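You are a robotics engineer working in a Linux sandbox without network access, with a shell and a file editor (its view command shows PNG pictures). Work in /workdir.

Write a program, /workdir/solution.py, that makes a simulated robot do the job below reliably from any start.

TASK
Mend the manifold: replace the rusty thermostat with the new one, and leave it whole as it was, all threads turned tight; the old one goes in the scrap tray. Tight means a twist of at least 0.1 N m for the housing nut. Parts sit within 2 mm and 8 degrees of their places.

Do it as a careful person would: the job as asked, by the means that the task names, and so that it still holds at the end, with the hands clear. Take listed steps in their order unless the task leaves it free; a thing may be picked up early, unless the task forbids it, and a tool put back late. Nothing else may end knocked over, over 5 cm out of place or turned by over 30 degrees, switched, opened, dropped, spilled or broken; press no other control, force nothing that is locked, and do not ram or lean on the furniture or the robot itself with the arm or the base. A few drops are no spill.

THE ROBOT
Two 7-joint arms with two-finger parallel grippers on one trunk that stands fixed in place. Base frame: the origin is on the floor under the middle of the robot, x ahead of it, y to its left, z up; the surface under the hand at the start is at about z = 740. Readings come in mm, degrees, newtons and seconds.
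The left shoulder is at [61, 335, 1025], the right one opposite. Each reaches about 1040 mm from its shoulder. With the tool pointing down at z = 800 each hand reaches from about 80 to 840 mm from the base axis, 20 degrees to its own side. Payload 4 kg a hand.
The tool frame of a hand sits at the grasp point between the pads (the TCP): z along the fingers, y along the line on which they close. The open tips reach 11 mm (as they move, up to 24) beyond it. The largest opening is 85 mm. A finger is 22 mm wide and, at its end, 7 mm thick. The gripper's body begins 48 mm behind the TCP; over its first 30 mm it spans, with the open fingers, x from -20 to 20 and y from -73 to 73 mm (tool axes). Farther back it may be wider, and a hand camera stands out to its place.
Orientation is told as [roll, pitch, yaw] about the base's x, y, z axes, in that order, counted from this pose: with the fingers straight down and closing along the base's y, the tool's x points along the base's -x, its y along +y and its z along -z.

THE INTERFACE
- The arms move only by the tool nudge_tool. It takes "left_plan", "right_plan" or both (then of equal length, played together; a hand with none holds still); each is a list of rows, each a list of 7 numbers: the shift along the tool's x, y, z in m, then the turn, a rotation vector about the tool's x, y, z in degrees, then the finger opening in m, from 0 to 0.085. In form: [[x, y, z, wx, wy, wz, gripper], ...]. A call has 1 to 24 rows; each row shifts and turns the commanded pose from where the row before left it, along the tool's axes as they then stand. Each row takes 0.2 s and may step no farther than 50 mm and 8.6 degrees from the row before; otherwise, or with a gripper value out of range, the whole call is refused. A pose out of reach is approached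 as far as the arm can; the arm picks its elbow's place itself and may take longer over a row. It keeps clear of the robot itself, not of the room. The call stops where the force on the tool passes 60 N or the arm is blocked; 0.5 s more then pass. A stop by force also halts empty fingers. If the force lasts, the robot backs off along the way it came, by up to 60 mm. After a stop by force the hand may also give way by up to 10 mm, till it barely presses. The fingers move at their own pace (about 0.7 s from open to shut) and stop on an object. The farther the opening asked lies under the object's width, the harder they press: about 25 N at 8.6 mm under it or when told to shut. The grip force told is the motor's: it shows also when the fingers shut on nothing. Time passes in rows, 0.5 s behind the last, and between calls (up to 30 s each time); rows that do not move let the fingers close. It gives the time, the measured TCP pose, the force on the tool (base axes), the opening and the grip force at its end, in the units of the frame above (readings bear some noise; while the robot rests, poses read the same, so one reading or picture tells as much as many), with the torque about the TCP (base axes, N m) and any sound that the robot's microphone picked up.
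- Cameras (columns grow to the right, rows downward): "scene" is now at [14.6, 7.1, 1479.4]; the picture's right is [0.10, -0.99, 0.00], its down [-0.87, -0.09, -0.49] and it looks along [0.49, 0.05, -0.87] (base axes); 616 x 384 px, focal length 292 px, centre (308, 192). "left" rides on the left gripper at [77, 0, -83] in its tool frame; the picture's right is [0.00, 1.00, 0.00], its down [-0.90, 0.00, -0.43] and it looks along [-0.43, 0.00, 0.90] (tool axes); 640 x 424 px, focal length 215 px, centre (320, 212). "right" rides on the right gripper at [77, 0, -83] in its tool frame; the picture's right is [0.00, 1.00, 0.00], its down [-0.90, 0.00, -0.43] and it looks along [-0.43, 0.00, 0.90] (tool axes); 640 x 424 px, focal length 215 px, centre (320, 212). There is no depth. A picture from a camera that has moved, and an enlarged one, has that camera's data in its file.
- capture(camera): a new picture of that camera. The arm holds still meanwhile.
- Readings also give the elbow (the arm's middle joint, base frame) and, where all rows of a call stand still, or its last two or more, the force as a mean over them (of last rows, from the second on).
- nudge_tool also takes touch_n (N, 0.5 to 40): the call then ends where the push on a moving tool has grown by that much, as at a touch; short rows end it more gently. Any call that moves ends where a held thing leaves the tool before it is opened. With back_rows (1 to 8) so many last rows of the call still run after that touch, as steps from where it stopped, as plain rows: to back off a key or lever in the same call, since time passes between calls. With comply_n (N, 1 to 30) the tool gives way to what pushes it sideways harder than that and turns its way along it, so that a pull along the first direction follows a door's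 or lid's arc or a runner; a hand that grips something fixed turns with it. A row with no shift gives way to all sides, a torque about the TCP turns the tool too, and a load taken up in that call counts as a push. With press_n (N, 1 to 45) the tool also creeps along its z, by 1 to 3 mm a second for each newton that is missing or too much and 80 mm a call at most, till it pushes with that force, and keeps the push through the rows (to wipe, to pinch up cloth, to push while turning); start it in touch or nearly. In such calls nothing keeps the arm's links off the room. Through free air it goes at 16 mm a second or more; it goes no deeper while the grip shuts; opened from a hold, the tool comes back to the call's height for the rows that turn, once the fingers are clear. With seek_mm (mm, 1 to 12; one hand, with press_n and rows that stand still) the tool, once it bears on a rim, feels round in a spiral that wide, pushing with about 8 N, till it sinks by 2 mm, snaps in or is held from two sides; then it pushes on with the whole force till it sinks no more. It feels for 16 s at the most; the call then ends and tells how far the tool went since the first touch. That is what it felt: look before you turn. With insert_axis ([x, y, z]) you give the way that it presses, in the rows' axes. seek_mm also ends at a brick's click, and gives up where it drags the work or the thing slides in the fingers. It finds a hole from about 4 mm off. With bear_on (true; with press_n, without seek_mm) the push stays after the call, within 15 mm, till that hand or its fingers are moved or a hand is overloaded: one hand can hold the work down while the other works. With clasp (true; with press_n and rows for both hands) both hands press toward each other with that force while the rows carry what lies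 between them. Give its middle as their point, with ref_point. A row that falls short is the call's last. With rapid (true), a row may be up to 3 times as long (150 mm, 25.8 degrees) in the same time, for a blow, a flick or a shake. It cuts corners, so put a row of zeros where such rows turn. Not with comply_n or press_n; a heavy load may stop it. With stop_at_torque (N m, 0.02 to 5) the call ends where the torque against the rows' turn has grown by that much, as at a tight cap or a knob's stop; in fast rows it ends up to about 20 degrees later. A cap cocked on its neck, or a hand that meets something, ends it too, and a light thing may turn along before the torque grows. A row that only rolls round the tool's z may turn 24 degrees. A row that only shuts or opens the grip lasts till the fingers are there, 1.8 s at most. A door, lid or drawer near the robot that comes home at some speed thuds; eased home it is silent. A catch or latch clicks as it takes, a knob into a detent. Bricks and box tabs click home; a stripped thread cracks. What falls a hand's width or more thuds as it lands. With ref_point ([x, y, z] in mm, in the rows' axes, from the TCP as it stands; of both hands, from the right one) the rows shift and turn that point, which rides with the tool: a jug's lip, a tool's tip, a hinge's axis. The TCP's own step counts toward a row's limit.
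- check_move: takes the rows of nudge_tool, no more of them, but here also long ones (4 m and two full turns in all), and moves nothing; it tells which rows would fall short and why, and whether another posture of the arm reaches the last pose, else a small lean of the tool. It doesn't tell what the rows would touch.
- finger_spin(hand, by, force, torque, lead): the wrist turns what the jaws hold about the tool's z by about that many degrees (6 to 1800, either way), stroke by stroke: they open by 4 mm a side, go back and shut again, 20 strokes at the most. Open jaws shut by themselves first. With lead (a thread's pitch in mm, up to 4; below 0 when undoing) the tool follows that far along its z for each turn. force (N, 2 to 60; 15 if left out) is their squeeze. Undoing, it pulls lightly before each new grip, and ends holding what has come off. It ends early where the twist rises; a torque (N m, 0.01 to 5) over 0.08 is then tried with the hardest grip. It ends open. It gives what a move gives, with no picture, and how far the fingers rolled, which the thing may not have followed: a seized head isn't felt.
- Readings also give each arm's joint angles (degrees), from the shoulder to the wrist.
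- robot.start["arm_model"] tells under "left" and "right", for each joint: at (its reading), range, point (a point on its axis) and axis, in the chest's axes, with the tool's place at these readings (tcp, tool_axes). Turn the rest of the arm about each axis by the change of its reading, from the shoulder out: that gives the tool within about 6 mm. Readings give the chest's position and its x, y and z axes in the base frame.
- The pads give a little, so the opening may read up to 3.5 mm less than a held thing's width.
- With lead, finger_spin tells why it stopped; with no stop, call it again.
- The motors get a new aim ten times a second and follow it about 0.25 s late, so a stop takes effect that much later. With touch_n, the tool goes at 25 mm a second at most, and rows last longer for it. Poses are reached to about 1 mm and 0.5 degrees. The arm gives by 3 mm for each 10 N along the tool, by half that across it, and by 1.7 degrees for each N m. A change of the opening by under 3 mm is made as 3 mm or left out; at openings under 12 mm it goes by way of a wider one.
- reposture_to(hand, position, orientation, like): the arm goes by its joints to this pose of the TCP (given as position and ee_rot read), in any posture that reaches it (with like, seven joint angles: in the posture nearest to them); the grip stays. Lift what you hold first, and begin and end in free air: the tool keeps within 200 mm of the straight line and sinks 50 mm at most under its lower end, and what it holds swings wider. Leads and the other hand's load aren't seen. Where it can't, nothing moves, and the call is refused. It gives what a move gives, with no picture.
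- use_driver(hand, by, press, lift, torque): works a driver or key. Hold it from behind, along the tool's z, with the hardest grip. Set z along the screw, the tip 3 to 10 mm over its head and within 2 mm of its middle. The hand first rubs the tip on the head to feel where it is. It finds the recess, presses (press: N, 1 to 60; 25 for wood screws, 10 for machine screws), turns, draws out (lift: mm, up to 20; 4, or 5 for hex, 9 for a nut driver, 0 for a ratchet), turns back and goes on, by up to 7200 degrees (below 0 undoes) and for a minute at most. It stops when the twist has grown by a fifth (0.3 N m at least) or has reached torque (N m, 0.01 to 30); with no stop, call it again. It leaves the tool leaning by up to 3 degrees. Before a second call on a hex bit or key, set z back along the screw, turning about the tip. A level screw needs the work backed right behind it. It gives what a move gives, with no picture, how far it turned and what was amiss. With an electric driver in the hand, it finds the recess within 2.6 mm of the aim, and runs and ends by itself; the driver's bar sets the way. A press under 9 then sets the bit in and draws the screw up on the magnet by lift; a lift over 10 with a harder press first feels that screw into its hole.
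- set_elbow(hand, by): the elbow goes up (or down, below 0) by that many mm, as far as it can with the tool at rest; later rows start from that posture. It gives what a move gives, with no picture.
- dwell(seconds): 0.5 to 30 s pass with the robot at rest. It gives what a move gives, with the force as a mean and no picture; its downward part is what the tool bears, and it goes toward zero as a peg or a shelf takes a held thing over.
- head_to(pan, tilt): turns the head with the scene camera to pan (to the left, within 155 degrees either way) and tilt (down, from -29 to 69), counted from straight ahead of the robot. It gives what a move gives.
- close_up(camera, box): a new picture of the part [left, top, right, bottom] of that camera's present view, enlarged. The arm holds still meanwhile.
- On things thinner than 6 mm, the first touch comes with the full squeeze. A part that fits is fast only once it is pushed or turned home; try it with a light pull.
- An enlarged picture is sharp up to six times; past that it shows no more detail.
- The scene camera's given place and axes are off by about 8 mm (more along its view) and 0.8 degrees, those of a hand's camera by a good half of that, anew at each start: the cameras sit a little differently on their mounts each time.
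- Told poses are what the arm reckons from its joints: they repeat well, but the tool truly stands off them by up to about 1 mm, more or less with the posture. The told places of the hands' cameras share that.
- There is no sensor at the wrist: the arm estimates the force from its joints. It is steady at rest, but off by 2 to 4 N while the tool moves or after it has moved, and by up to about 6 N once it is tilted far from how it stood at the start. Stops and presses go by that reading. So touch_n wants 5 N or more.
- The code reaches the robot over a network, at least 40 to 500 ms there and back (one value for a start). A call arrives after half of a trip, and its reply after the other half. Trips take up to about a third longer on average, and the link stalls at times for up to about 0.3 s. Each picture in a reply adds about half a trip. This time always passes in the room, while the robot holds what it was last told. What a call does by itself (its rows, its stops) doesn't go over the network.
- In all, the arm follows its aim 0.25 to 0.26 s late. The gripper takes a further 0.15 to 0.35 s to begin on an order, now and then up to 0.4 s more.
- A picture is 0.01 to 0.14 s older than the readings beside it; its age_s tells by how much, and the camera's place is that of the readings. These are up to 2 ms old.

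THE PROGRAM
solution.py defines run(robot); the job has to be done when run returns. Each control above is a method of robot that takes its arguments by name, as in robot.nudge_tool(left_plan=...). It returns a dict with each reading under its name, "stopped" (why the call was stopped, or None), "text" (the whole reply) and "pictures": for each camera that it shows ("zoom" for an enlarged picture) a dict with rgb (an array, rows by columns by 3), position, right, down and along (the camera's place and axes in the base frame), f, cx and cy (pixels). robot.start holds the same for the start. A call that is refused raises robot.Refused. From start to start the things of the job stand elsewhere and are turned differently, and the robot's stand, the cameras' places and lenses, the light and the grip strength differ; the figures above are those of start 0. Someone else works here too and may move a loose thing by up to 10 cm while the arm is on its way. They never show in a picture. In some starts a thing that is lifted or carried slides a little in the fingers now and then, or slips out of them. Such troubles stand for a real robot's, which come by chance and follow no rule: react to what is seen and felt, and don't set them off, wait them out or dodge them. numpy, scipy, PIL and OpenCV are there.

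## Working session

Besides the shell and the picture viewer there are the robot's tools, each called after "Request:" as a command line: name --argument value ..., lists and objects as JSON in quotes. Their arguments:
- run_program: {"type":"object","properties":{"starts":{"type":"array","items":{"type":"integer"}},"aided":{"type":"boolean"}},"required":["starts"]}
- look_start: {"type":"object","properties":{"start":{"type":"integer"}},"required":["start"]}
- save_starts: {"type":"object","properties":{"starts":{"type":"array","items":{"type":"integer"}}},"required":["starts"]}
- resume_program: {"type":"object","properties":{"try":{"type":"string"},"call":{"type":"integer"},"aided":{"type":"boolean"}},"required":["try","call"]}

Start 0 reads:
clock: 0.0
left_position: [445.9, 110.2, 1102.5]
left_ee_rot: [0.0, 0.1, 0.1]
left_ft_force: [0.0, 0.0, 0.0]
left_moment: [0.0, 0.0, 0.0]
left_width: 85.0
left_grip_force: 0.0
left_joint angles: [12.1, 20.2, -26.3, 73.6, 8.7, 88.3, 142.6]
left_elbow: [201.0, 305.9, 1420.9]
right_position: [403.0, -222.0, 1147.3]
right_ee_rot: [0.0, 0.0, 0.0]
right_ft_force: [0.0, 0.0, 0.0]
right_moment: [0.0, 0.0, 0.0]
right_width: 85.0
right_grip_force: 0.1
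right_joint angles: [-34.8, 16.1, -70.4, 79.9, 15.2, 94.4, 146.4]
right_elbow: [144.9, -401.1, 1431.1]
chest position: [-0.1, 0.1, 1024.8]
chest axes: [[1.0, 0.0004, 0.0], [-0.0004, 1.0, 0.0], [0.0, 0.0, 1.0]]
head pan, tilt: [5.8, 60.7]
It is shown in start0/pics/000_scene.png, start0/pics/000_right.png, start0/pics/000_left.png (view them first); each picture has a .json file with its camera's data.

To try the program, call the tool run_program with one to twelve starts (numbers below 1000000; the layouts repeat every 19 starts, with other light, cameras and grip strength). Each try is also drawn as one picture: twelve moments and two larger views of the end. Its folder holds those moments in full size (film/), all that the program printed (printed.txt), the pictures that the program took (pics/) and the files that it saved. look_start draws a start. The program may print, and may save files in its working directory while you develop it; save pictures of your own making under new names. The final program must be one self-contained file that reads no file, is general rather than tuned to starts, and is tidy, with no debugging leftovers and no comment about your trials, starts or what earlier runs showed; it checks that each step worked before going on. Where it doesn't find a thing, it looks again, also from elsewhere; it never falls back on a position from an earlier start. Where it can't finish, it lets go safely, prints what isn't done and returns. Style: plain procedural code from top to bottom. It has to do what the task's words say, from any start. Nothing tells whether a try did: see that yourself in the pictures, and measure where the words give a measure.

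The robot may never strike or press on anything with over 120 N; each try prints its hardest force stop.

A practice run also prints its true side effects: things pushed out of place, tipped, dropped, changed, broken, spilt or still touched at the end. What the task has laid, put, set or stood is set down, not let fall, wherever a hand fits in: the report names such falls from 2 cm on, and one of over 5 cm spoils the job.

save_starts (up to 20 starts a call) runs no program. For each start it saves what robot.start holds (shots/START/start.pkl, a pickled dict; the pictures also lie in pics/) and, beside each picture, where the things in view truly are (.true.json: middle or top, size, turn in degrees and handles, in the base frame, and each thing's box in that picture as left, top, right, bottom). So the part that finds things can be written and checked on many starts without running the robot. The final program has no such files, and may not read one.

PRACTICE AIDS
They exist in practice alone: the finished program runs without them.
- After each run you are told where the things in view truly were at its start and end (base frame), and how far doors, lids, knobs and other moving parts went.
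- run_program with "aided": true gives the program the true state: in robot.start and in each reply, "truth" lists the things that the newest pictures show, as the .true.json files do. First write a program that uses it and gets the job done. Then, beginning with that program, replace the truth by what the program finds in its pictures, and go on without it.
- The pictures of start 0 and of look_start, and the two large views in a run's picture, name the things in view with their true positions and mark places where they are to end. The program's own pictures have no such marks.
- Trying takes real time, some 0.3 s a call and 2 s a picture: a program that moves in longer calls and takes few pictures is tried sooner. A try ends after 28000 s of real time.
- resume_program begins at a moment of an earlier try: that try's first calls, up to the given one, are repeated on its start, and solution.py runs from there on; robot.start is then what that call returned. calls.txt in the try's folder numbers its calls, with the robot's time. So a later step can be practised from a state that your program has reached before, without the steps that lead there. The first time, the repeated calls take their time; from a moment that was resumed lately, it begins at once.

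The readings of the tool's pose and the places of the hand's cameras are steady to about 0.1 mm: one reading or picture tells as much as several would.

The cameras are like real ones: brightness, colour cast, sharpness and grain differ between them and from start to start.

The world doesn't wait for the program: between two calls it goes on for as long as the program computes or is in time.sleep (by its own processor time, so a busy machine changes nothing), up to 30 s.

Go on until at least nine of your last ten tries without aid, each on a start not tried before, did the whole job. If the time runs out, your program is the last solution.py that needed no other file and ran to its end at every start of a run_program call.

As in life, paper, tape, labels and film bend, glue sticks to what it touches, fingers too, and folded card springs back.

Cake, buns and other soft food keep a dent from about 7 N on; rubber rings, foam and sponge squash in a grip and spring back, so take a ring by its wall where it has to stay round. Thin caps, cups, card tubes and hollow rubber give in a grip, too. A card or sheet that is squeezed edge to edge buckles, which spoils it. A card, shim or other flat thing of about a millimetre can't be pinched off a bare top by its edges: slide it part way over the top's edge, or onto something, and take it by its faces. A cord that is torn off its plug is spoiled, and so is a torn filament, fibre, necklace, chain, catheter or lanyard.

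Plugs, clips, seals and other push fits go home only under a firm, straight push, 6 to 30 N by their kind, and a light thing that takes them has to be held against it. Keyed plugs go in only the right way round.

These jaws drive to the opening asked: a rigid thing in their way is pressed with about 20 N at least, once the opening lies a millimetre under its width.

```bash
cd /workdir; ls -laR . | head -50; cat start0/pics/*.json; python3 -c "import sys, numpy, scipy, cv2; print(sys.version, numpy.__version__, scipy.__version__, cv2.__version__)"; nproc
```

```text
.:
total 16
drwxr-xr-x  4 agent agent 4096 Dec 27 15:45 .
drwxr-xr-x 22 root  root  4096 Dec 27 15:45 ..
drwxr-xr-x  2 agent agent 4096 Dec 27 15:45 pics
drwxr-xr-x  3 agent agent 4096 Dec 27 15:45 start0

./pics:
total 8
drwxr-xr-x 2 agent agent 4096 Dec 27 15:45 .
drwxr-xr-x 4 agent agent 4096 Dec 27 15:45 ..

./start0:
total 12
drwxr-xr-x 3 agent agent 4096 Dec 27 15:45 .
drwxr-xr-x 4 agent agent 4096 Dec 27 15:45 ..
drwxr-xr-x 2 agent agent 4096 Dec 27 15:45 pics

./start0/pics:
total 1136
drwxr-xr-x 2 agent agent   4096 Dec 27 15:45 .
drwxr-xr-x 3 agent agent   4096 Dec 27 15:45 ..
-rw-r--r-- 1 agent agent    192 Jan  1  1970 000_left.json
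-rw-r--r-- 1 agent agent 379352 Jan  1  1970 000_left.png
-rw-r--r-- 1 agent agent    194 Jan  1  1970 000_right.json
-rw-r--r-- 1 agent agent 420165 Jan  1  1970 000_right.png
-rw-r--r-- 1 agent agent    192 Jan  1  1970 000_scene.json
-rw-r--r-- 1 agent agent 338084 Jan  1  1970 000_scene.png
{"position": [369.8, 110.4, 1184.4], "right": [-0.0027, 1.0, -0.001], "down": [0.9032, 0.0029, 0.4294], "along": [0.4294, 0.0002, -0.9032], "f": 214.6, "cx": 320.0, "cy": 212.0, "age_s": 0.05}{"position": [325.5, -221.7, 1231.1], "right": [0.0001, 1.0, 0.0002], "down": [0.9021, -0.0002, 0.4317], "along": [0.4317, 0.0001, -0.9021], "f": 214.6, "cx": 320.0, "cy": 212.0, "age_s": 0.025}{"position": [14.6, 7.1, 1479.4], "right": [0.1011, -0.9949, 0.0], "down": [-0.8678, -0.0882, -0.489], "along": [0.4865, 0.0494, -0.8723], "f": 292.5, "cx": 308.0, "cy": 192.0, "age_s": 0.049}3.13.15 (main, Aug  5 2026, 12:25:43) [GCC 15.3.0] 2.3.5 1.16.1 4.12.0
2
```

View /workdir/start0/pics/000_scene.png

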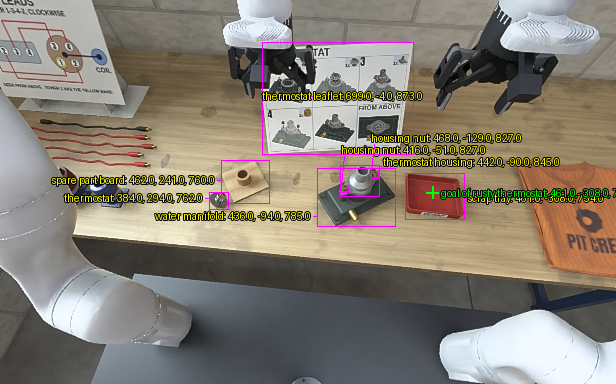

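View /workdir/start0/pics/000_right.png

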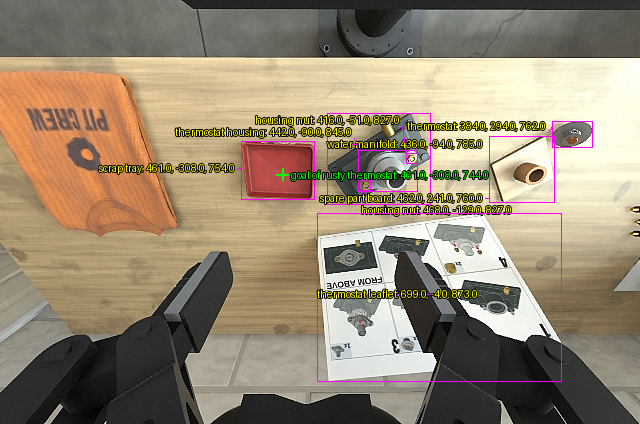

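View /workdir/start0/pics/000_left.png

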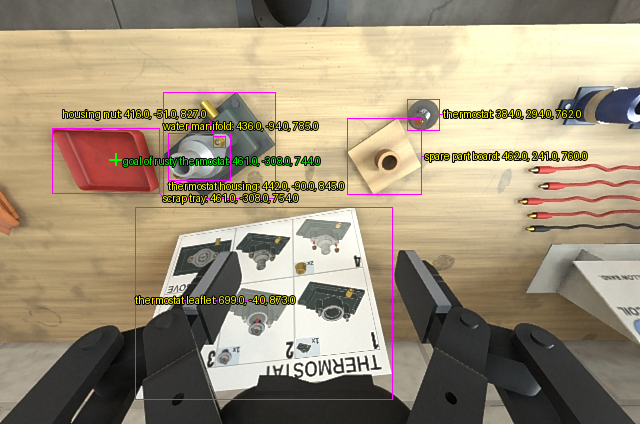

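Request:
save_starts --starts '[0,1,2,3,4,5,6,7,8,9,10,11,12,13,14,15,16,17,18]'

```text
shots/0: start.pkl, pics/000_scene.true.json, pics/000_right.true.json, pics/000_left.true.json
shots/1: start.pkl, pics/000_scene.true.json, pics/000_right.true.json, pics/000_left.true.json
shots/2: start.pkl, pics/000_scene.true.json, pics/000_right.true.json, pics/000_left.true.json
shots/3: start.pkl, pics/000_scene.true.json, pics/000_right.true.json, pics/000_left.true.json
shots/4: start.pkl, pics/000_scene.true.json, pics/000_right.true.json, pics/000_left.true.json
shots/5: start.pkl, pics/000_scene.true.json, pics/000_right.true.json, pics/000_left.true.json
shots/6: start.pkl, pics/000_scene.true.json, pics/000_right.true.json, pics/000_left.true.json
shots/7: start.pkl, pics/000_scene.true.json, pics/000_right.true.json, pics/000_left.true.json
shots/8: start.pkl, pics/000_scene.true.json, pics/000_right.true.json, pics/000_left.true.json
shots/9: start.pkl, pics/000_scene.true.json, pics/000_right.true.json, pics/000_left.true.json
shots/10: start.pkl, pics/000_scene.true.json, pics/000_right.true.json, pics/000_left.true.json
shots/11: start.pkl, pics/000_scene.true.json, pics/000_right.true.json, pics/000_left.true.json
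shots/12: start.pkl, pics/000_scene.true.json, pics/000_right.true.json, pics/000_left.true.json
shots/13: start.pkl, pics/000_scene.true.json, pics/000_right.true.json, pics/000_left.true.json
shots/14: start.pkl, pics/000_scene.true.json, pics/000_right.true.json, pics/000_left.true.json
shots/15: start.pkl, pics/000_scene.true.json, pics/000_right.true.json, pics/000_left.true.json
shots/16: start.pkl, pics/000_scene.true.json, pics/000_right.true.json, pics/000_left.true.json
shots/17: start.pkl, pics/000_scene.true.json, pics/000_right.true.json, pics/000_left.true.json
shots/18: start.pkl, pics/000_scene.true.json, pics/000_right.true.json, pics/000_left.true.json
```

Request:
look_start --start 1

```text
clock: 0.0
left_position: [425.5, 175.4, 1113.4]
left_ee_rot: [-0.1, -0.1, 0.1]
left_ft_force: [0.0, 0.0, 0.0]
left_moment: [0.0, 0.0, 0.0]
left_width: 85.1
left_grip_force: 0.1
left_joint angles: [-21.4, 22.1, -66.2, 79.9, 20.2, 90.6, 137.0]
left_elbow: [198.9, 393.9, 1417.0]
right_position: [440.5, -130.3, 1060.1]
right_ee_rot: [0.1, 0.0, 0.1]
right_ft_force: [0.0, 0.0, 0.0]
right_moment: [0.0, 0.0, 0.0]
right_width: 85.1
right_grip_force: 0.1
right_joint angles: [0.3, 21.0, -39.4, 83.0, 13.3, 80.6, 140.0]
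right_elbow: [207.0, -335.9, 1419.0]
chest position: [-0.1, 0.0, 1024.7]
chest axes: [[1.0, 0.0004, 0.0], [-0.0004, 1.0, 0.0], [0.0, 0.0, 1.0]]
head pan, tilt: [2.1, 52.5]
pictures: runs/002_start1/pics/000_scene.png, runs/002_start1/pics/000_right.png, runs/002_start1/pics/000_left.png
```

```bash
cd /workdir; cat shots/0/pics/000_scene.true.json; echo; cat shots/0/pics/000_right.true.json; echo; python3 -c "
import pickle
d=pickle.load(open('shots/0/start.pkl','rb'))
for k,v in d.items():
    if k!='pictures': print(k, repr(v))
for k,v in d['pictures'].items(): print(k, {a:(b if a!='rgb' else b.shape) for a,b in v.items()})
"
```

```text
{"time_s": 0.0, "things": [{"name": "water manifold", "centre": [436.0, -94.0, 785.0], "size": [200.0, 125.0, 91.0], "yaw": -57.0, "tilt": 0, "foot_top_z": [740.0, 831.0], "box": [317, 168, 395, 226]}, {"name": "thermostat", "centre": [384.0, 294.0, 762.0], "size": [54.0, 54.0, 48.0], "yaw": -149.0, "tilt": 140, "foot_top_z": [727.0, 798.0], "box": [209, 192, 228, 209]}, {"name": "thermostat housing", "centre": [442.0, -90.0, 845.0], "size": [119.0, 70.0, 66.0], "yaw": -57.0, "tilt": 0, "foot_top_z": [812.0, 878.0], "box": [340, 165, 379, 196]}, {"name": "housing nut", "centre": [416.0, -51.0, 827.0], "size": [17.0, 17.0, 11.0], "yaw": -57.0, "tilt": 0, "foot_top_z": [822.0, 833.0], "box": [341, 185, 348, 192]}, {"name": "housing nut", "centre": [468.0, -129.0, 827.0], "size": [17.0, 17.0, 11.0], "yaw": -57.0, "tilt": 0, "foot_top_z": [822.0, 833.0], "box": [371, 171, 378, 178]}, {"name": "scrap tray", "top": [461.0, -308.0, 744.0], "size": [144.0, 114.0], "yaw": -92.0}, {"name": "spare part board", "centre": [462.0, 241.0, 760.0], "size": [110.0, 110.0, 41.0], "yaw": -56.0, "tilt": 0, "foot_top_z": [740.0, 781.0], "box": [221, 160,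 269, 203]}, {"name": "thermostat leaflet", "centre": [699.0, -4.0, 873.0], "size": [420.0, 193.0, 265.0], "yaw": -80.0, "tilt": 0, "foot_top_z": [740.0, 1005.0], "box": [262, 42, 413, 154]}, {"name": "scrap tray", "centre": [461.0, -308.0, 754.0], "size": [150.0, 120.0, 28.0], "yaw": -92.0, "tilt": 0, "foot_top_z": [740.0, 768.0], "box": [405, 173, 464, 219]}]}
{"time_s": 0.0, "things": [{"name": "water manifold", "centre": [436.0, -94.0, 785.0], "size": [200.0, 125.0, 91.0], "yaw": -57.0, "tilt": 0, "foot_top_z": [740.0, 831.0], "box": [327, 113, 430, 204]}, {"name": "thermostat", "centre": [384.0, 294.0, 762.0], "size": [54.0, 54.0, 48.0], "yaw": -149.0, "tilt": 140, "foot_top_z": [727.0, 798.0], "box": [552, 121, 592, 147]}, {"name": "thermostat housing", "centre": [442.0, -90.0, 845.0], "size": [119.0, 70.0, 66.0], "yaw": -57.0, "tilt": 0, "foot_top_z": [812.0, 878.0], "box": [358, 150, 417, 191]}, {"name": "housing nut", "centre": [416.0, -51.0, 827.0], "size": [17.0, 17.0, 11.0], "yaw": -57.0, "tilt": 0, "foot_top_z": [822.0, 833.0], "box": [406, 153, 417, 163]}, {"name": "housing nut", "centre": [468.0, -129.0, 827.0], "size": [17.0, 17.0, 11.0], "yaw": -57.0, "tilt": 0, "foot_top_z": [822.0, 833.0], "box": [361, 180, 370, 190]}, {"name": "scrap tray", "top": [461.0, -308.0, 744.0], "size": [144.0, 114.0], "yaw": -92.0}, {"name": "spare part board", "centre": [462.0, 241.0, 760.0], "size": [110.0, 110.0, 41.0], "yaw": -56.0, "tilt": 0, "foot_top_z": [740.0, 781.0], "box": [489, 136, 554, 202]}, {"name": "thermostat leaflet", "centre": [699.0, -4.0, 873.0], "size": [420.0, 193.0, 265.0], "yaw": -80.0, "tilt": 0, "foot_top_z": [740.0, 1005.0], "box": [317, 213, 561, 381]}, {"name": "scrap tray", "centre": [461.0, -308.0, 754.0], "size": [150.0, 120.0, 28.0], "yaw":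 -92.0, "tilt": 0, "foot_top_z": [740.0, 768.0], "box": [241, 141, 314, 199]}]}
stopped None
text 'clock: 0.0\nleft_position: [445.9, 110.2, 1102.5]\nleft_ee_rot: [0.0, 0.1, 0.1]\nleft_ft_force: [0.0, 0.0, 0.0]\nleft_moment: [0.0, 0.0, 0.0]\nleft_width: 85.0\nleft_grip_force: 0.0\nleft_joint angles: [12.1, 20.2, -26.3, 73.6, 8.7, 88.3, 142.6]\nleft_elbow: [201.0, 305.9, 1420.9]\nright_position: [403.0, -222.0, 1147.3]\nright_ee_rot: [0.0, 0.0, 0.0]\nright_ft_force: [0.0, 0.0, 0.0]\nright_moment: [0.0, 0.0, 0.0]\nright_width: 85.0\nright_grip_force: 0.1\nright_joint angles: [-34.8, 16.1, -70.4, 79.9, 15.2, 94.4, 146.4]\nright_elbow: [144.9, -401.1, 1431.1]\nchest position: [-0.1, 0.1, 1024.8]\nchest axes: [[1.0, 0.0004, 0.0], [-0.0004, 1.0, 0.0], [0.0, 0.0, 1.0]]\nhead pan, tilt: [5.8, 60.7]'
clock 0.0
left_position [445.9, 110.2, 1102.5]
left_ee_rot [0.0, 0.1, 0.1]
left_ft_force [0.0, 0.0, 0.0]
left_moment [0.0, 0.0, 0.0]
left_width 85.0
left_grip_force 0.0
left_joint angles [12.1, 20.2, -26.3, 73.6, 8.7, 88.3, 142.6]
left_elbow [201.0, 305.9, 1420.9]
right_position [403.0, -222.0, 1147.3]
right_ee_rot [0.0, 0.0, 0.0]
right_ft_force [0.0, 0.0, 0.0]
right_moment [0.0, 0.0, 0.0]
right_width 85.0
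right_grip_force 0.1
right_joint angles [-34.8, 16.1, -70.4, 79.9, 15.2, 94.4, 146.4]
right_elbow [144.9, -401.1, 1431.1]
chest position [-0.1, 0.1, 1024.8]
chest axes [[1.0, 0.0004, 0.0], [-0.0004, 1.0, 0.0], [0.0, 0.0, 1.0]]
head pan, tilt [5.8, 60.7]
arm_model {'left': {'at': [12.14, 20.2, -26.35, 73.57, 8.72, 88.28, 142.55], 'range': [[-175.0, 175.0], [-126.0, 126.0], [-175.0, 175.0], [2.0, 145.0], [-175.0, 175.0], [-117.0, 117.0], [-175.0, 175.0]], 'point': [[60.0, 330.0, -128.4], [61.1, 335.3, 0.0], [133.5, 326.2, 197.4], [200.7, 305.9, 395.9], [362.5, 174.5, 390.3], [446.6, 110.1, 387.0], [446.1, 109.9, 219.6]], 'axis': [[0.0, 0.0, -1.0], [0.2103, 0.9776, 0.0], [0.3375, -0.0726, 0.9385], [0.5957, 0.7885, -0.1532], [0.7946, -0.6064, -0.0313], [0.6066, 0.795, -0.0017], [-0.002, -0.0005, -1.0]], 'slides': [False, False, False, False, False, False, False], 'tcp': [445.8, 109.8, 77.5], 'tool_axes': [[-1.0, -0.0018, 0.002], [-0.0018, 1.0, -0.0005], [-0.002, -0.0005, -1.0]]}, 'right': {'at': [-34.85, 16.06, -70.36, 79.91, 15.15, 94.35, 146.35], 'range': [[-175.0, 175.0], [-126.0, 126.0], [-175.0, 175.0], [2.0, 145.0], [-175.0, 175.0], [-117.0, 117.0], [-175.0, 175.0]], 'point': [[60.0, -330.0, -128.4], [56.9, -334.4, 0.0], [101.1, -372.9, 202.2], [145.3, -401.1, 406.0], [314.9, -281.1, 423.7], [402.8, -222.5, 431.8], [402.8, -222.3, 264.3]], 'axis': [[0.0, 0.0, 1.0], [0.5714, 0.8207, 0.0], [-0.2271, 0.1581, -0.961], [-0.5507, 0.793, 0.2606], [-0.8306, -0.5516, -0.0768], [-0.5532, 0.8331, 0.0], [-0.0008, -0.0005, 1.0]], 'slides': [False, False, False, False, False, False, False], 'tcp': [402.9, -222.2, 122.3], 'tool_axes': [[-1.0, 0.0011, -0.0008], [0.0011, 1.0, 0.0005], [0.0008, 0.0005, -1.0]]}}
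scene {'position': array([  14.6,    7.1, 1479.4]), 'right': array([ 0.1011, -0.9949,  0.    ]), 'down': array([-0.8678, -0.0882, -0.489 ]), 'along': array([ 0.4865,  0.0494, -0.8723]), 'f': 292.5, 'cx': 308.0, 'cy': 192.0, 'age_s': 0.049, 'rgb': (384, 616, 3)}
right {'position': array([ 325.5, -221.7, 1231.1]), 'right': array([1.e-04, 1.e+00, 2.e-04]), 'down': array([ 9.021e-01, -2.000e-04,  4.317e-01]), 'along': array([ 4.317e-01,  1.000e-04, -9.021e-01]), 'f': 214.6, 'cx': 320.0, 'cy': 212.0, 'age_s': 0.025, 'rgb': (424, 640, 3)}
left {'position': array([ 369.8,  110.4, 1184.4]), 'right': array([-0.0027,  1.    , -0.001 ]), 'down': array([0.9032, 0.0029, 0.4294]), 'along': array([ 4.294e-01,  2.000e-04, -9.032e-01]), 'f': 214.6, 'cx': 320.0, 'cy': 212.0, 'age_s': 0.05, 'rgb': (424, 640, 3)}
```

```bash
cd /workdir; mkdir -p tmp; python3 -c "
from PIL import Image, ImageDraw
for cam in ['scene']:
  for part,(a,b) in enumerate([(0,9),(9,18)]):
    W,H=616,384
    im=Image.new('RGB',(W*3,H*3))
    for i in range(a,b):
        p=Image.open(f'shots/{i}/pics/000_{cam}.png')
        ImageDraw.Draw(p).text((5,5),str(i),fill=(255,255,0))
        im.paste(p,(((i-a)%3)*W,((i-a)//3)*H))
    im.save(f'tmp/m_{cam}_{part}.png')
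"
```

```text
(no output)
```

View /workdir/tmp/m_scene_0.png

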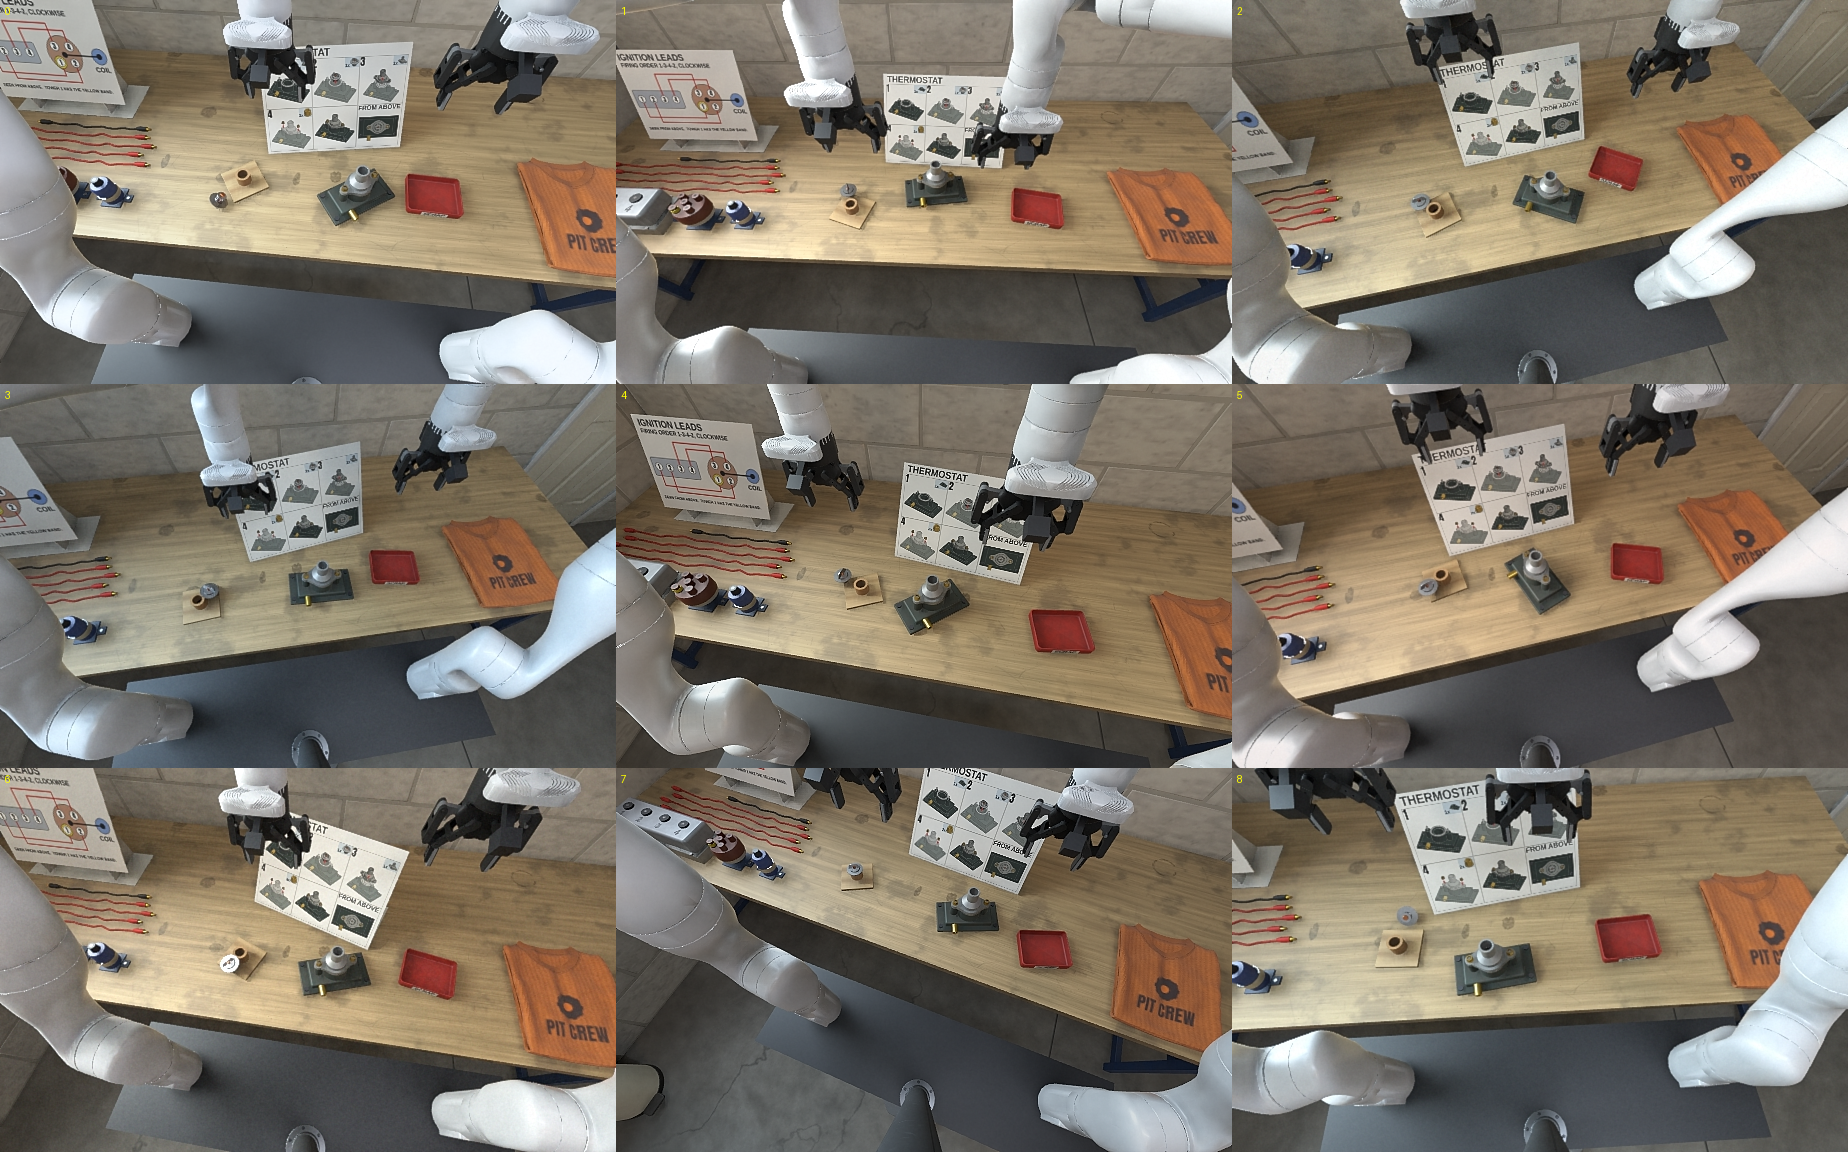

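View /workdir/tmp/m_scene_1.png

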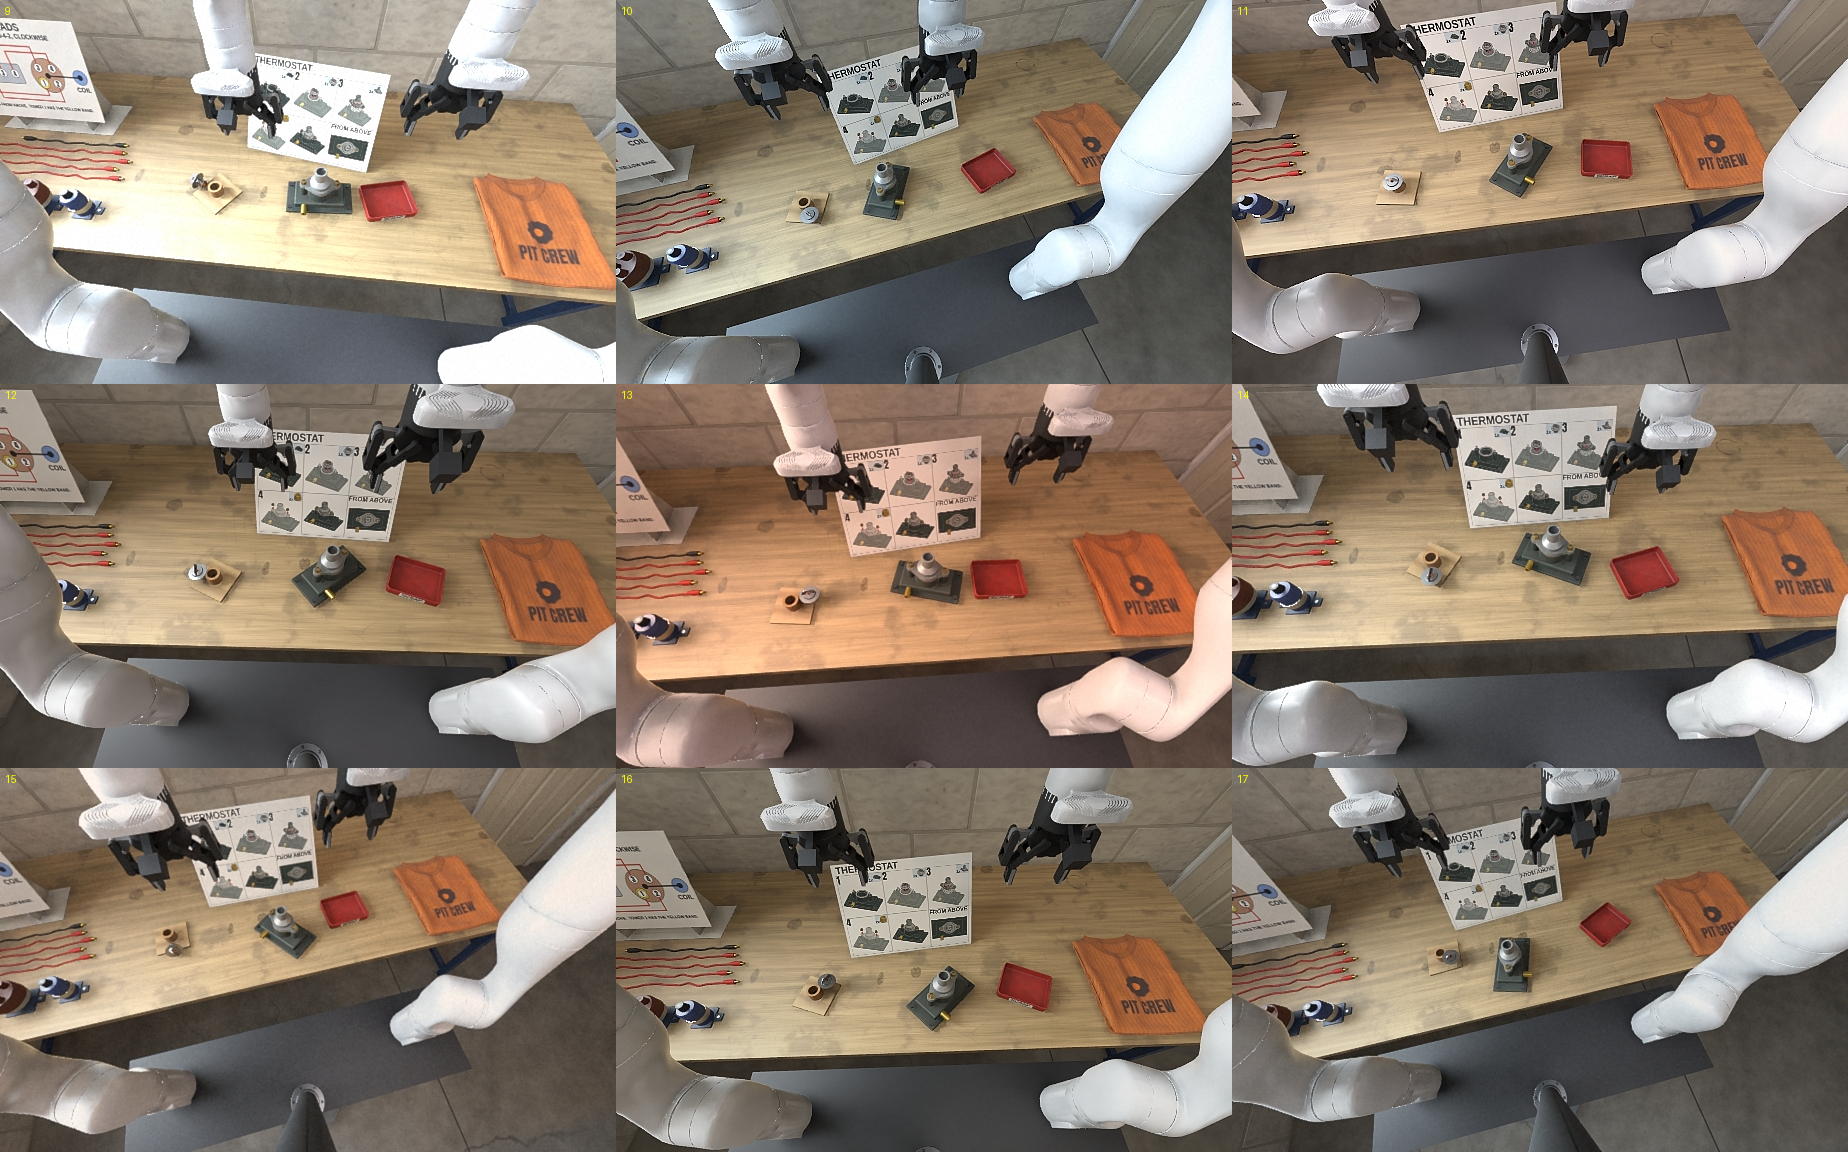

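```bash
cd /workdir; python3 -c "
import json,pickle
for i in range(19):
    T={}
    for c in ['scene','left','right']:
        for t in json.load(open(f'shots/{i}/pics/000_{c}.true.json'))['things']:
            if 'centre' in t: T[(t['name'],tuple(t['centre']))]=t
    d=pickle.load(open(f'shots/{i}/start.pkl','rb'))
    print('==',i,d['left_position'],d['right_position'],d['head pan, tilt'],d['chest position'])
    for (n,c),t in sorted(T.items()): print('  ',n,[int(x) for x in c],[int(x) for x in t['size']],int(t['yaw']),t['tilt'],[int(x) for x in t['foot_top_z']])
" | head -120
```

```text
== 0 [445.9, 110.2, 1102.5] [403.0, -222.0, 1147.3] [5.8, 60.7] [-0.1, 0.1, 1024.8]
   housing nut [416, -51, 827] [17, 17, 11] -57 0 [822, 833]
   housing nut [468, -129, 827] [17, 17, 11] -57 0 [822, 833]
   scrap tray [461, -308, 754] [150, 120, 28] -92 0 [740, 768]
   spare part board [462, 241, 760] [110, 110, 41] -56 0 [740, 781]
   thermostat [384, 294, 762] [54, 54, 48] -149 140 [727, 798]
   thermostat housing [442, -90, 845] [119, 70, 66] -57 0 [812, 878]
   thermostat leaflet [699, -4, 873] [420, 193, 265] -80 0 [740, 1005]
   water manifold [436, -94, 785] [200, 125, 91] -57 0 [740, 831]
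== 1 [425.5, 175.4, 1113.4] [440.5, -130.3, 1060.1] [2.1, 52.5] [-0.1, 0.0, 1024.7]
   housing nut [598, 60, 827] [17, 17, 11] -82 0 [822, 833]
   housing nut [611, -33, 827] [17, 17, 11] -82 0 [822, 833]
   scrap tray [543, -306, 754] [150, 120, 28] -99 0 [740, 768]
   spare part board [519, 277, 760] [110, 110, 41] -108 0 [740, 781]
   thermostat [575, 295, 773] [54, 54, 48] -162 0 [749, 797]
   thermostat housing [605, 13, 845] [119, 70, 66] -82 0 [812, 878]
   water manifold [597, 12, 785] [200, 125, 91] -82 0 [740, 831]
== 2 [458.8, 32.5, 1150.9] [411.6, -355.0, 1089.2] [-11.3, 61.1] [0.0, 0.1, 1024.6]
   housing nut [350, -164, 827] [17, 17, 11] -121 0 [822, 833]
   housing nut [398, -83, 827] [17, 17, 11] -121 0 [822, 833]
   rusty thermostat [374, -124, 805] [54, 54, 48] -121 0 [781, 829]
   scrap tray [435, -359, 754] [150, 120, 28] -125 0 [740, 768]
   spare part board [393, 213, 760] [110, 110, 41] -71 0 [740, 781]
   thermostat [425, 252, 773] [54, 54, 48] 95 0 [749, 797]
   thermostat housing [374, -124, 845] [119, 70, 66] -121 0 [812, 878]
   thermostat leaflet [659, -81, 873] [420, 193, 265] -86 0 [740, 1005]
   water manifold [368, -120, 785] [200, 125, 91] -121 0 [740, 831]
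== 3 [452.6, 82.5, 1033.9] [439.7, -319.1, 1071.7] [-7.7, 61.4] [0.1, -0.0, 1024.8]
   housing nut [374, -143, 827] [17, 17, 11] -92 0 [822, 833]
   housing nut [377, -49, 827] [17, 17, 11] -92 0 [822, 833]
   scrap tray [410, -349, 754] [150, 120, 28] -99 0 [740, 768]
   spare part board [365, 280, 760] [110, 110, 41] -84 0 [740, 781]
   thermostat [391, 247, 774] [54, 54, 48] -122 9 [744, 803]
   thermostat housing [375, -96, 845] [119, 70, 66] -92 0 [812, 878]
   thermostat leaflet [631, -64, 873] [420, 193, 265] -80 0 [740, 1005]
   water manifold [368, -96, 785] [200, 125, 91] -92 0 [740, 831]
== 4 [464.1, 282.9, 1099.7] [368.2, -76.9, 1149.8] [9.7, 53.2] [-0.1, 0.1, 1025.0]
   housing nut [433, 102, 827] [17, 17, 11] -51 0 [822, 833]
   housing nut [492, 29, 827] [17, 17, 11] -51 0 [822, 833]
   spare part board [480, 286, 760] [110, 110, 41] -65 0 [740, 781]
   thermostat [503, 351, 773] [54, 54, 48] -14 0 [749, 797]
   thermostat housing [462, 66, 845] [119, 70, 66] -51 0 [812, 878]
   water manifold [456, 61, 785] [200, 125, 91] -51 0 [740, 831]
== 5 [458.4, 37.0, 1154.7] [367.6, -276.5, 1142.2] [-13.2, 61.5] [-0.0, -0.0, 1024.7]
   housing nut [341, -108, 827] [17, 17, 11] -159 0 [822, 833]
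   housing nut [429, -74, 827] [17, 17, 11] -159 0 [822, 833]
   rusty thermostat [385, -91, 805] [54, 54, 48] -159 0 [781, 829]
   scrap tray [366, -399, 754] [150, 120, 28] -110 0 [740, 768]
   spare part board [447, 179, 760] [110, 110, 41] -79 0 [740, 781]
   thermostat [415, 217, 773] [54, 54, 48] 112 0 [749, 797]
   thermostat housing [385, -91, 845] [119, 70, 66] -159 0 [812, 878]
   thermostat leaflet [643, -44, 873] [420, 193, 265] -85 0 [740, 1005]
   water manifold [383, -84, 785] [200, 125, 91] -159 0 [740, 831]
== 6 [438.2, 139.5, 1100.7] [420.3, -186.6, 1157.3] [8.1, 61.7] [-0.1, -0.0, 1024.7]
   housing nut [367, 29, 827] [17, 17, 11] -72 0 [822, 833]
   housing nut [396, -60, 827] [17, 17, 11] -72 0 [822, 833]
   rusty thermostat [381, -16, 805] [54, 54, 48] -72 0 [781, 829]
   scrap tray [420, -289, 754] [150, 120, 28] -101 0 [740, 768]
   spare part board [392, 268, 760] [110, 110, 41] -112 0 [740, 781]
   thermostat [353, 287, 774] [54, 54, 48] 134 8 [745, 802]
   thermostat housing [381, -16, 845] [119, 70, 66] -72 0 [812, 878]
   thermostat leaflet [640, 56, 873] [420, 193, 265] -109 0 [740, 1005]
   water manifold [374, -18, 785] [200, 125, 91] -72 0 [740, 831]
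== 7 [370.3, 272.5, 1161.5] [452.4, -78.5, 1099.9] [20.8, 66.9] [0.0, 0.2, 1024.6]
   housing nut [480, 91, 827] [17, 17, 11] -67 0 [822, 833]
   housing nut [516, 4, 827] [17, 17, 11] -67 0 [822, 833]
   scrap tray [469, -210, 754] [150, 120, 28] -70 0 [740, 768]
   thermostat [513, 459, 777] [54, 54, 48] -63 0 [753, 801]
   thermostat housing [498, 48, 845] [119, 70, 66] -67 0 [812, 878]
   water manifold [491, 45, 785] [200, 125, 91] -67 0 [740, 831]
== 8 [384.5, 251.5, 1153.8] [376.1, -15.8, 1123.5] [-3.2, 65.6] [-0.1, 0.0, 1024.8]
   housing nut [312, 153, 827] [17, 17, 11] -83 0 [822, 833]
   housing nut [324, 60, 827] [17, 17, 11] -83 0 [822, 833]
   rusty thermostat [318, 107, 805] [54, 54, 48] -83 0 [781, 829]
   scrap tray [382, -242, 754] [150, 120, 28] -86 0 [740, 768]
   spare part board [393, 358, 760] [110, 110, 41] -92 0 [740, 781]
   thermostat [480, 344, 763] [54, 54, 48] -164 136 [727, 800]
   thermostat housing [318, 107, 845] [119, 70, 66] -83 0 [812, 878]
   thermostat leaflet [623, 85, 873] [420, 193, 265] -81 0 [740, 1005]
   water manifold [311, 106, 785] [200, 125, 91] -83 0 [740, 831]
== 9 [428.0, 168.2, 1063.0] [418.2, -190.4, 1108.8] [5.3, 56.4] [0.0, 0.1, 1024.8]
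   housing nut [479, 59, 827] [17, 17, 11] -86 0 [822, 833]
   housing nut [484, -34, 827] [17, 17, 11] -86 0 [822, 833]
   scrap tray [487, -195, 754] [150, 120, 28] -76 0 [740, 768]
   spare part board [467, 330, 760] [110, 110, 41] -125 0 [740, 781]
   thermostat [491, 391, 765] [54, 54, 48] -28 78 [724, 807]
   thermostat housing [482, 13, 845] [119, 70, 66] -86 0 [812, 878]
   thermostat leaflet [727, 57, 873] [420, 193, 265] -100 0 [740, 1005]
   water manifold [474, 12, 785] [200, 125, 91] -86 0 [740, 831]
== 10 [447.5, 104.9, 1127.5] [426.8, -170.9, 1111.0] [-15.1, 60.3] [-0.1, -0.0, 1024.8]
   housing nut [405, 2, 827] [17, 17, 11] -27 0 [822, 833]
   housing nut [489, -40, 827] [17, 17, 11] -27 0 [822, 833]
   rusty thermostat [447, -19, 805] [54, 54, 48] -27 0 [781, 829]
   scrap tray [423, -366, 754] [150, 120, 28] -75 0 [740, 768]
   spare part board [457, 239, 760] [110, 110, 41] -110 0 [740, 781]
   thermostat [408, 225, 773] [54, 54, 48] 36 0 [749, 797]
   thermostat housing [447, -19, 845] [119, 70, 66] -27 0 [812, 878]
   thermostat leaflet [708, -118, 873] [420, 193, 265] -80 0 [740, 1005]
   water manifold [443, -26, 785] [200, 125, 91] -27 0 [740, 831]
== 11 [494.2, 225.9, 1060.2] [439.1, -138.1, 1100.4] [-7.9, 65.8] [-0.0, -0.1, 1024.9]
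   housing nut [396, 20, 827] [17, 17, 11] -37 0 [822, 833]
   housing nut [471, -37, 827] [17, 17, 11] -37 0 [822, 833]
   rusty thermostat [433, -9, 805] [54, 54, 48] -37 0 [781, 829]
   scrap tray [413, -267, 754] [150, 120, 28] -101 0 [740, 768]
   spare part board [401, 359, 760] [110, 110, 41] -98 0 [740, 781]
   thermostat [401, 359, 777] [54, 54, 48] -98 0 [753, 801]
   thermostat housing [433, -9, 845] [119, 70, 66] -37 0 [812, 878]
   thermostat leaflet [705, 48, 873] [420, 193, 265] -83 0 [740, 1005]
   water manifold [429, -15, 785] [200, 125, 91] -37 0 [740, 831]
== 12 [446.9, 108.7, 1063.6] [349.0, -141.4, 1162.7] [1.3, 62.7] [0.1, 0.0, 1024.8]
   housing nut [387, -16, 827] [17, 17, 11] -51 0 [822, 833]
   housing nut [447, -89, 827] [17, 17, 11] -51 0 [822, 833]
   rusty thermostat [417, -52, 805] [54, 54, 48] -51 0 [781, 829]
   scrap tray [402, -302, 754] [150, 120, 28] -108 0 [740, 768]
   spare part board [394, 280, 760] [110, 110, 41] -115 0 [740, 781]
   thermostat [399, 322, 774] [54, 54, 48] 13 9 [744, 803]
   thermostat housing [417, -52, 845] [119, 70, 66] -51 0 [812, 878]
   thermostat leaflet [650, -37, 873] [420, 193, 265] -93 0 [740, 1005]
   water manifold [411, -57, 785] [200, 125, 91] -51 0 [740, 831]
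== 13 [439.0, 135.9, 1059.7] [471.9, -268.6, 1084.7] [-3.7, 59.3] [-0.0, -0.0, 1024.8]Exception ignored on flushing sys.stdout:
BrokenPipeError: [Errno 32] Broken pipe
```

```bash
cd /workdir; cat > tr.py <<'E'
import json,pickle,numpy as np
def truth(i):
    T={}
    for c in ['scene','left','right']:
        for t in json.load(open(f'/workdir/shots/{i}/pics/000_{c}.true.json'))['things']:
            if 'centre' in t: T[(t['name'],tuple(t['centre']))]=t
    R={}
    for (n,c),t in T.items(): R.setdefault(n,[]).append(t)
    return R
def start(i): return pickle.load(open(f'/workdir/shots/{i}/start.pkl','rb'))
E
python3 -c "
from tr import *
for i in range(19):
    R=truth(i)
    g=lambda n:(R[n][0]['centre'],R[n][0]['yaw'],R[n][0]['tilt']) if n in R else None
    t=g('thermostat');b=g('spare part board')
    print(i,'T',t,'B',b, None if not b else np.round(np.hypot(*(np.array(t[0])-b[0])[:2])),'H',g('thermostat housing'),'S',g('scrap tray'),'L',g('thermostat leaflet'))
print(set(n for i in range(19) for n in truth(i)))
"
```

```text
0 T ([384.0, 294.0, 762.0], -149.0, 140) B ([462.0, 241.0, 760.0], -56.0, 0) 94.0 H ([442.0, -90.0, 845.0], -57.0, 0) S ([461.0, -308.0, 754.0], -92.0, 0) L ([699.0, -4.0, 873.0], -80.0, 0)
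1 T ([575.0, 295.0, 773.0], -162.0, 0) B ([519.0, 277.0, 760.0], -108.0, 0) 59.0 H ([605.0, 13.0, 845.0], -82.0, 0) S ([543.0, -306.0, 754.0], -99.0, 0) L None
2 T ([425.0, 252.0, 773.0], 95.0, 0) B ([393.0, 213.0, 760.0], -71.0, 0) 50.0 H ([374.0, -124.0, 845.0], -121.0, 0) S ([435.0, -359.0, 754.0], -125.0, 0) L ([659.0, -81.0, 873.0], -86.0, 0)
3 T ([391.0, 247.0, 774.0], -122.0, 9) B ([365.0, 280.0, 760.0], -84.0, 0) 42.0 H ([375.0, -96.0, 845.0], -92.0, 0) S ([410.0, -349.0, 754.0], -99.0, 0) L ([631.0, -64.0, 873.0], -80.0, 0)
4 T ([503.0, 351.0, 773.0], -14.0, 0) B ([480.0, 286.0, 760.0], -65.0, 0) 69.0 H ([462.0, 66.0, 845.0], -51.0, 0) S None L None
5 T ([415.0, 217.0, 773.0], 112.0, 0) B ([447.0, 179.0, 760.0], -79.0, 0) 50.0 H ([385.0, -91.0, 845.0], -159.0, 0) S ([366.0, -399.0, 754.0], -110.0, 0) L ([643.0, -44.0, 873.0], -85.0, 0)
6 T ([353.0, 287.0, 774.0], 134.0, 8) B ([392.0, 268.0, 760.0], -112.0, 0) 43.0 H ([381.0, -16.0, 845.0], -72.0, 0) S ([420.0, -289.0, 754.0], -101.0, 0) L ([640.0, 56.0, 873.0], -109.0, 0)
7 T ([513.0, 459.0, 777.0], -63.0, 0) B None None H ([498.0, 48.0, 845.0], -67.0, 0) S ([469.0, -210.0, 754.0], -70.0, 0) L None
8 T ([480.0, 344.0, 763.0], -164.0, 136) B ([393.0, 358.0, 760.0], -92.0, 0) 88.0 H ([318.0, 107.0, 845.0], -83.0, 0) S ([382.0, -242.0, 754.0], -86.0, 0) L ([623.0, 85.0, 873.0], -81.0, 0)
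9 T ([491.0, 391.0, 765.0], -28.0, 78) B ([467.0, 330.0, 760.0], -125.0, 0) 66.0 H ([482.0, 13.0, 845.0], -86.0, 0) S ([487.0, -195.0, 754.0], -76.0, 0) L ([727.0, 57.0, 873.0], -100.0, 0)
10 T ([408.0, 225.0, 773.0], 36.0, 0) B ([457.0, 239.0, 760.0], -110.0, 0) 51.0 H ([447.0, -19.0, 845.0], -27.0, 0) S ([423.0, -366.0, 754.0], -75.0, 0) L ([708.0, -118.0, 873.0], -80.0, 0)
11 T ([401.0, 359.0, 777.0], -98.0, 0) B ([401.0, 359.0, 760.0], -98.0, 0) 0.0 H ([433.0, -9.0, 845.0], -37.0, 0) S ([413.0, -267.0, 754.0], -101.0, 0) L ([705.0, 48.0, 873.0], -83.0, 0)
12 T ([399.0, 322.0, 774.0], 13.0, 9) B ([394.0, 280.0, 760.0], -115.0, 0) 42.0 H ([417.0, -52.0, 845.0], -51.0, 0) S ([402.0, -302.0, 754.0], -108.0, 0) L ([650.0, -37.0, 873.0], -93.0, 0)
13 T ([394.0, 280.0, 773.0], -82.0, 0) B ([379.0, 330.0, 760.0], -95.0, 0) 52.0 H ([431.0, -49.0, 845.0], -105.0, 0) S ([423.0, -257.0, 754.0], -91.0, 0) L ([657.0, -14.0, 873.0], -83.0, 0)
14 T ([415.0, 264.0, 773.0], 174.0, 0) B ([473.0, 273.0, 760.0], -118.0, 0) 59.0 H ([477.0, -55.0, 845.0], -113.0, 0) S ([418.0, -301.0, 754.0], -74.0, 0) L ([702.0, -23.0, 873.0], -87.0, 0)
15 T ([482.0, 327.0, 765.0], -104.0, 78) B None None H ([467.0, -47.0, 845.0], -141.0, 0) S ([509.0, -277.0, 754.0], -85.0, 0) L None
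16 T ([413.0, 297.0, 774.0], -35.0, 8) B ([383.0, 332.0, 760.0], -109.0, 0) 46.0 H ([365.0, -56.0, 845.0], -46.0, 0) S ([386.0, -318.0, 754.0], -114.0, 0) L ([637.0, 43.0, 873.0], -84.0, 0)
17 T ([415.0, 221.0, 774.0], -48.0, 10) B ([439.0, 254.0, 760.0], -86.0, 0) 41.0 H ([356.0, 26.0, 845.0], -15.0, 0) S None L ([655.0, 6.0, 873.0], -85.0, 0)
18 T ([484.0, 414.0, 765.0], -77.0, 78) B ([426.0, 386.0, 760.0], -72.0, 0) 64.0 H ([475.0, -23.0, 845.0], -86.0, 0) S ([456.0, -219.0, 754.0], -90.0, 0) L ([725.0, 38.0, 873.0], -105.0, 0)
{'spare part board', 'housing nut', 'rusty thermostat', 'water manifold', 'thermostat leaflet', 'scrap tray', 'thermostat housing', 'thermostat'}
```

Request:
save_starts --starts '[19,20,21,22,23,24,25,26,27,28,29,30,31,32,33,34,35,36,37]'

```text
shots/19: start.pkl, pics/000_scene.true.json, pics/000_right.true.json, pics/000_left.true.json
shots/20: start.pkl, pics/000_scene.true.json, pics/000_right.true.json, pics/000_left.true.json
shots/21: start.pkl, pics/000_scene.true.json, pics/000_right.true.json, pics/000_left.true.json
shots/22: start.pkl, pics/000_scene.true.json, pics/000_right.true.json, pics/000_left.true.json
shots/23: start.pkl, pics/000_scene.true.json, pics/000_right.true.json, pics/000_left.true.json
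shots/24: start.pkl, pics/000_scene.true.json, pics/000_right.true.json, pics/000_left.true.json
shots/25: start.pkl, pics/000_scene.true.json, pics/000_right.true.json, pics/000_left.true.json
shots/26: start.pkl, pics/000_scene.true.json, pics/000_right.true.json, pics/000_left.true.json
shots/27: start.pkl, pics/000_scene.true.json, pics/000_right.true.json, pics/000_left.true.json
shots/28: start.pkl, pics/000_scene.true.json, pics/000_right.true.json, pics/000_left.true.json
shots/29: start.pkl, pics/000_scene.true.json, pics/000_right.true.json, pics/000_left.true.json
shots/30: start.pkl, pics/000_scene.true.json, pics/000_right.true.json, pics/000_left.true.json
shots/31: start.pkl, pics/000_scene.true.json, pics/000_right.true.json, pics/000_left.true.json
shots/32: start.pkl, pics/000_scene.true.json, pics/000_right.true.json, pics/000_left.true.json
shots/33: start.pkl, pics/000_scene.true.json, pics/000_right.true.json, pics/000_left.true.json
shots/34: start.pkl, pics/000_scene.true.json, pics/000_right.true.json, pics/000_left.true.json
shots/35: start.pkl, pics/000_scene.true.json, pics/000_right.true.json, pics/000_left.true.json
shots/36: start.pkl, pics/000_scene.true.json, pics/000_right.true.json, pics/000_left.true.json
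shots/37: start.pkl, pics/000_scene.true.json, pics/000_right.true.json, pics/000_left.true.json
```

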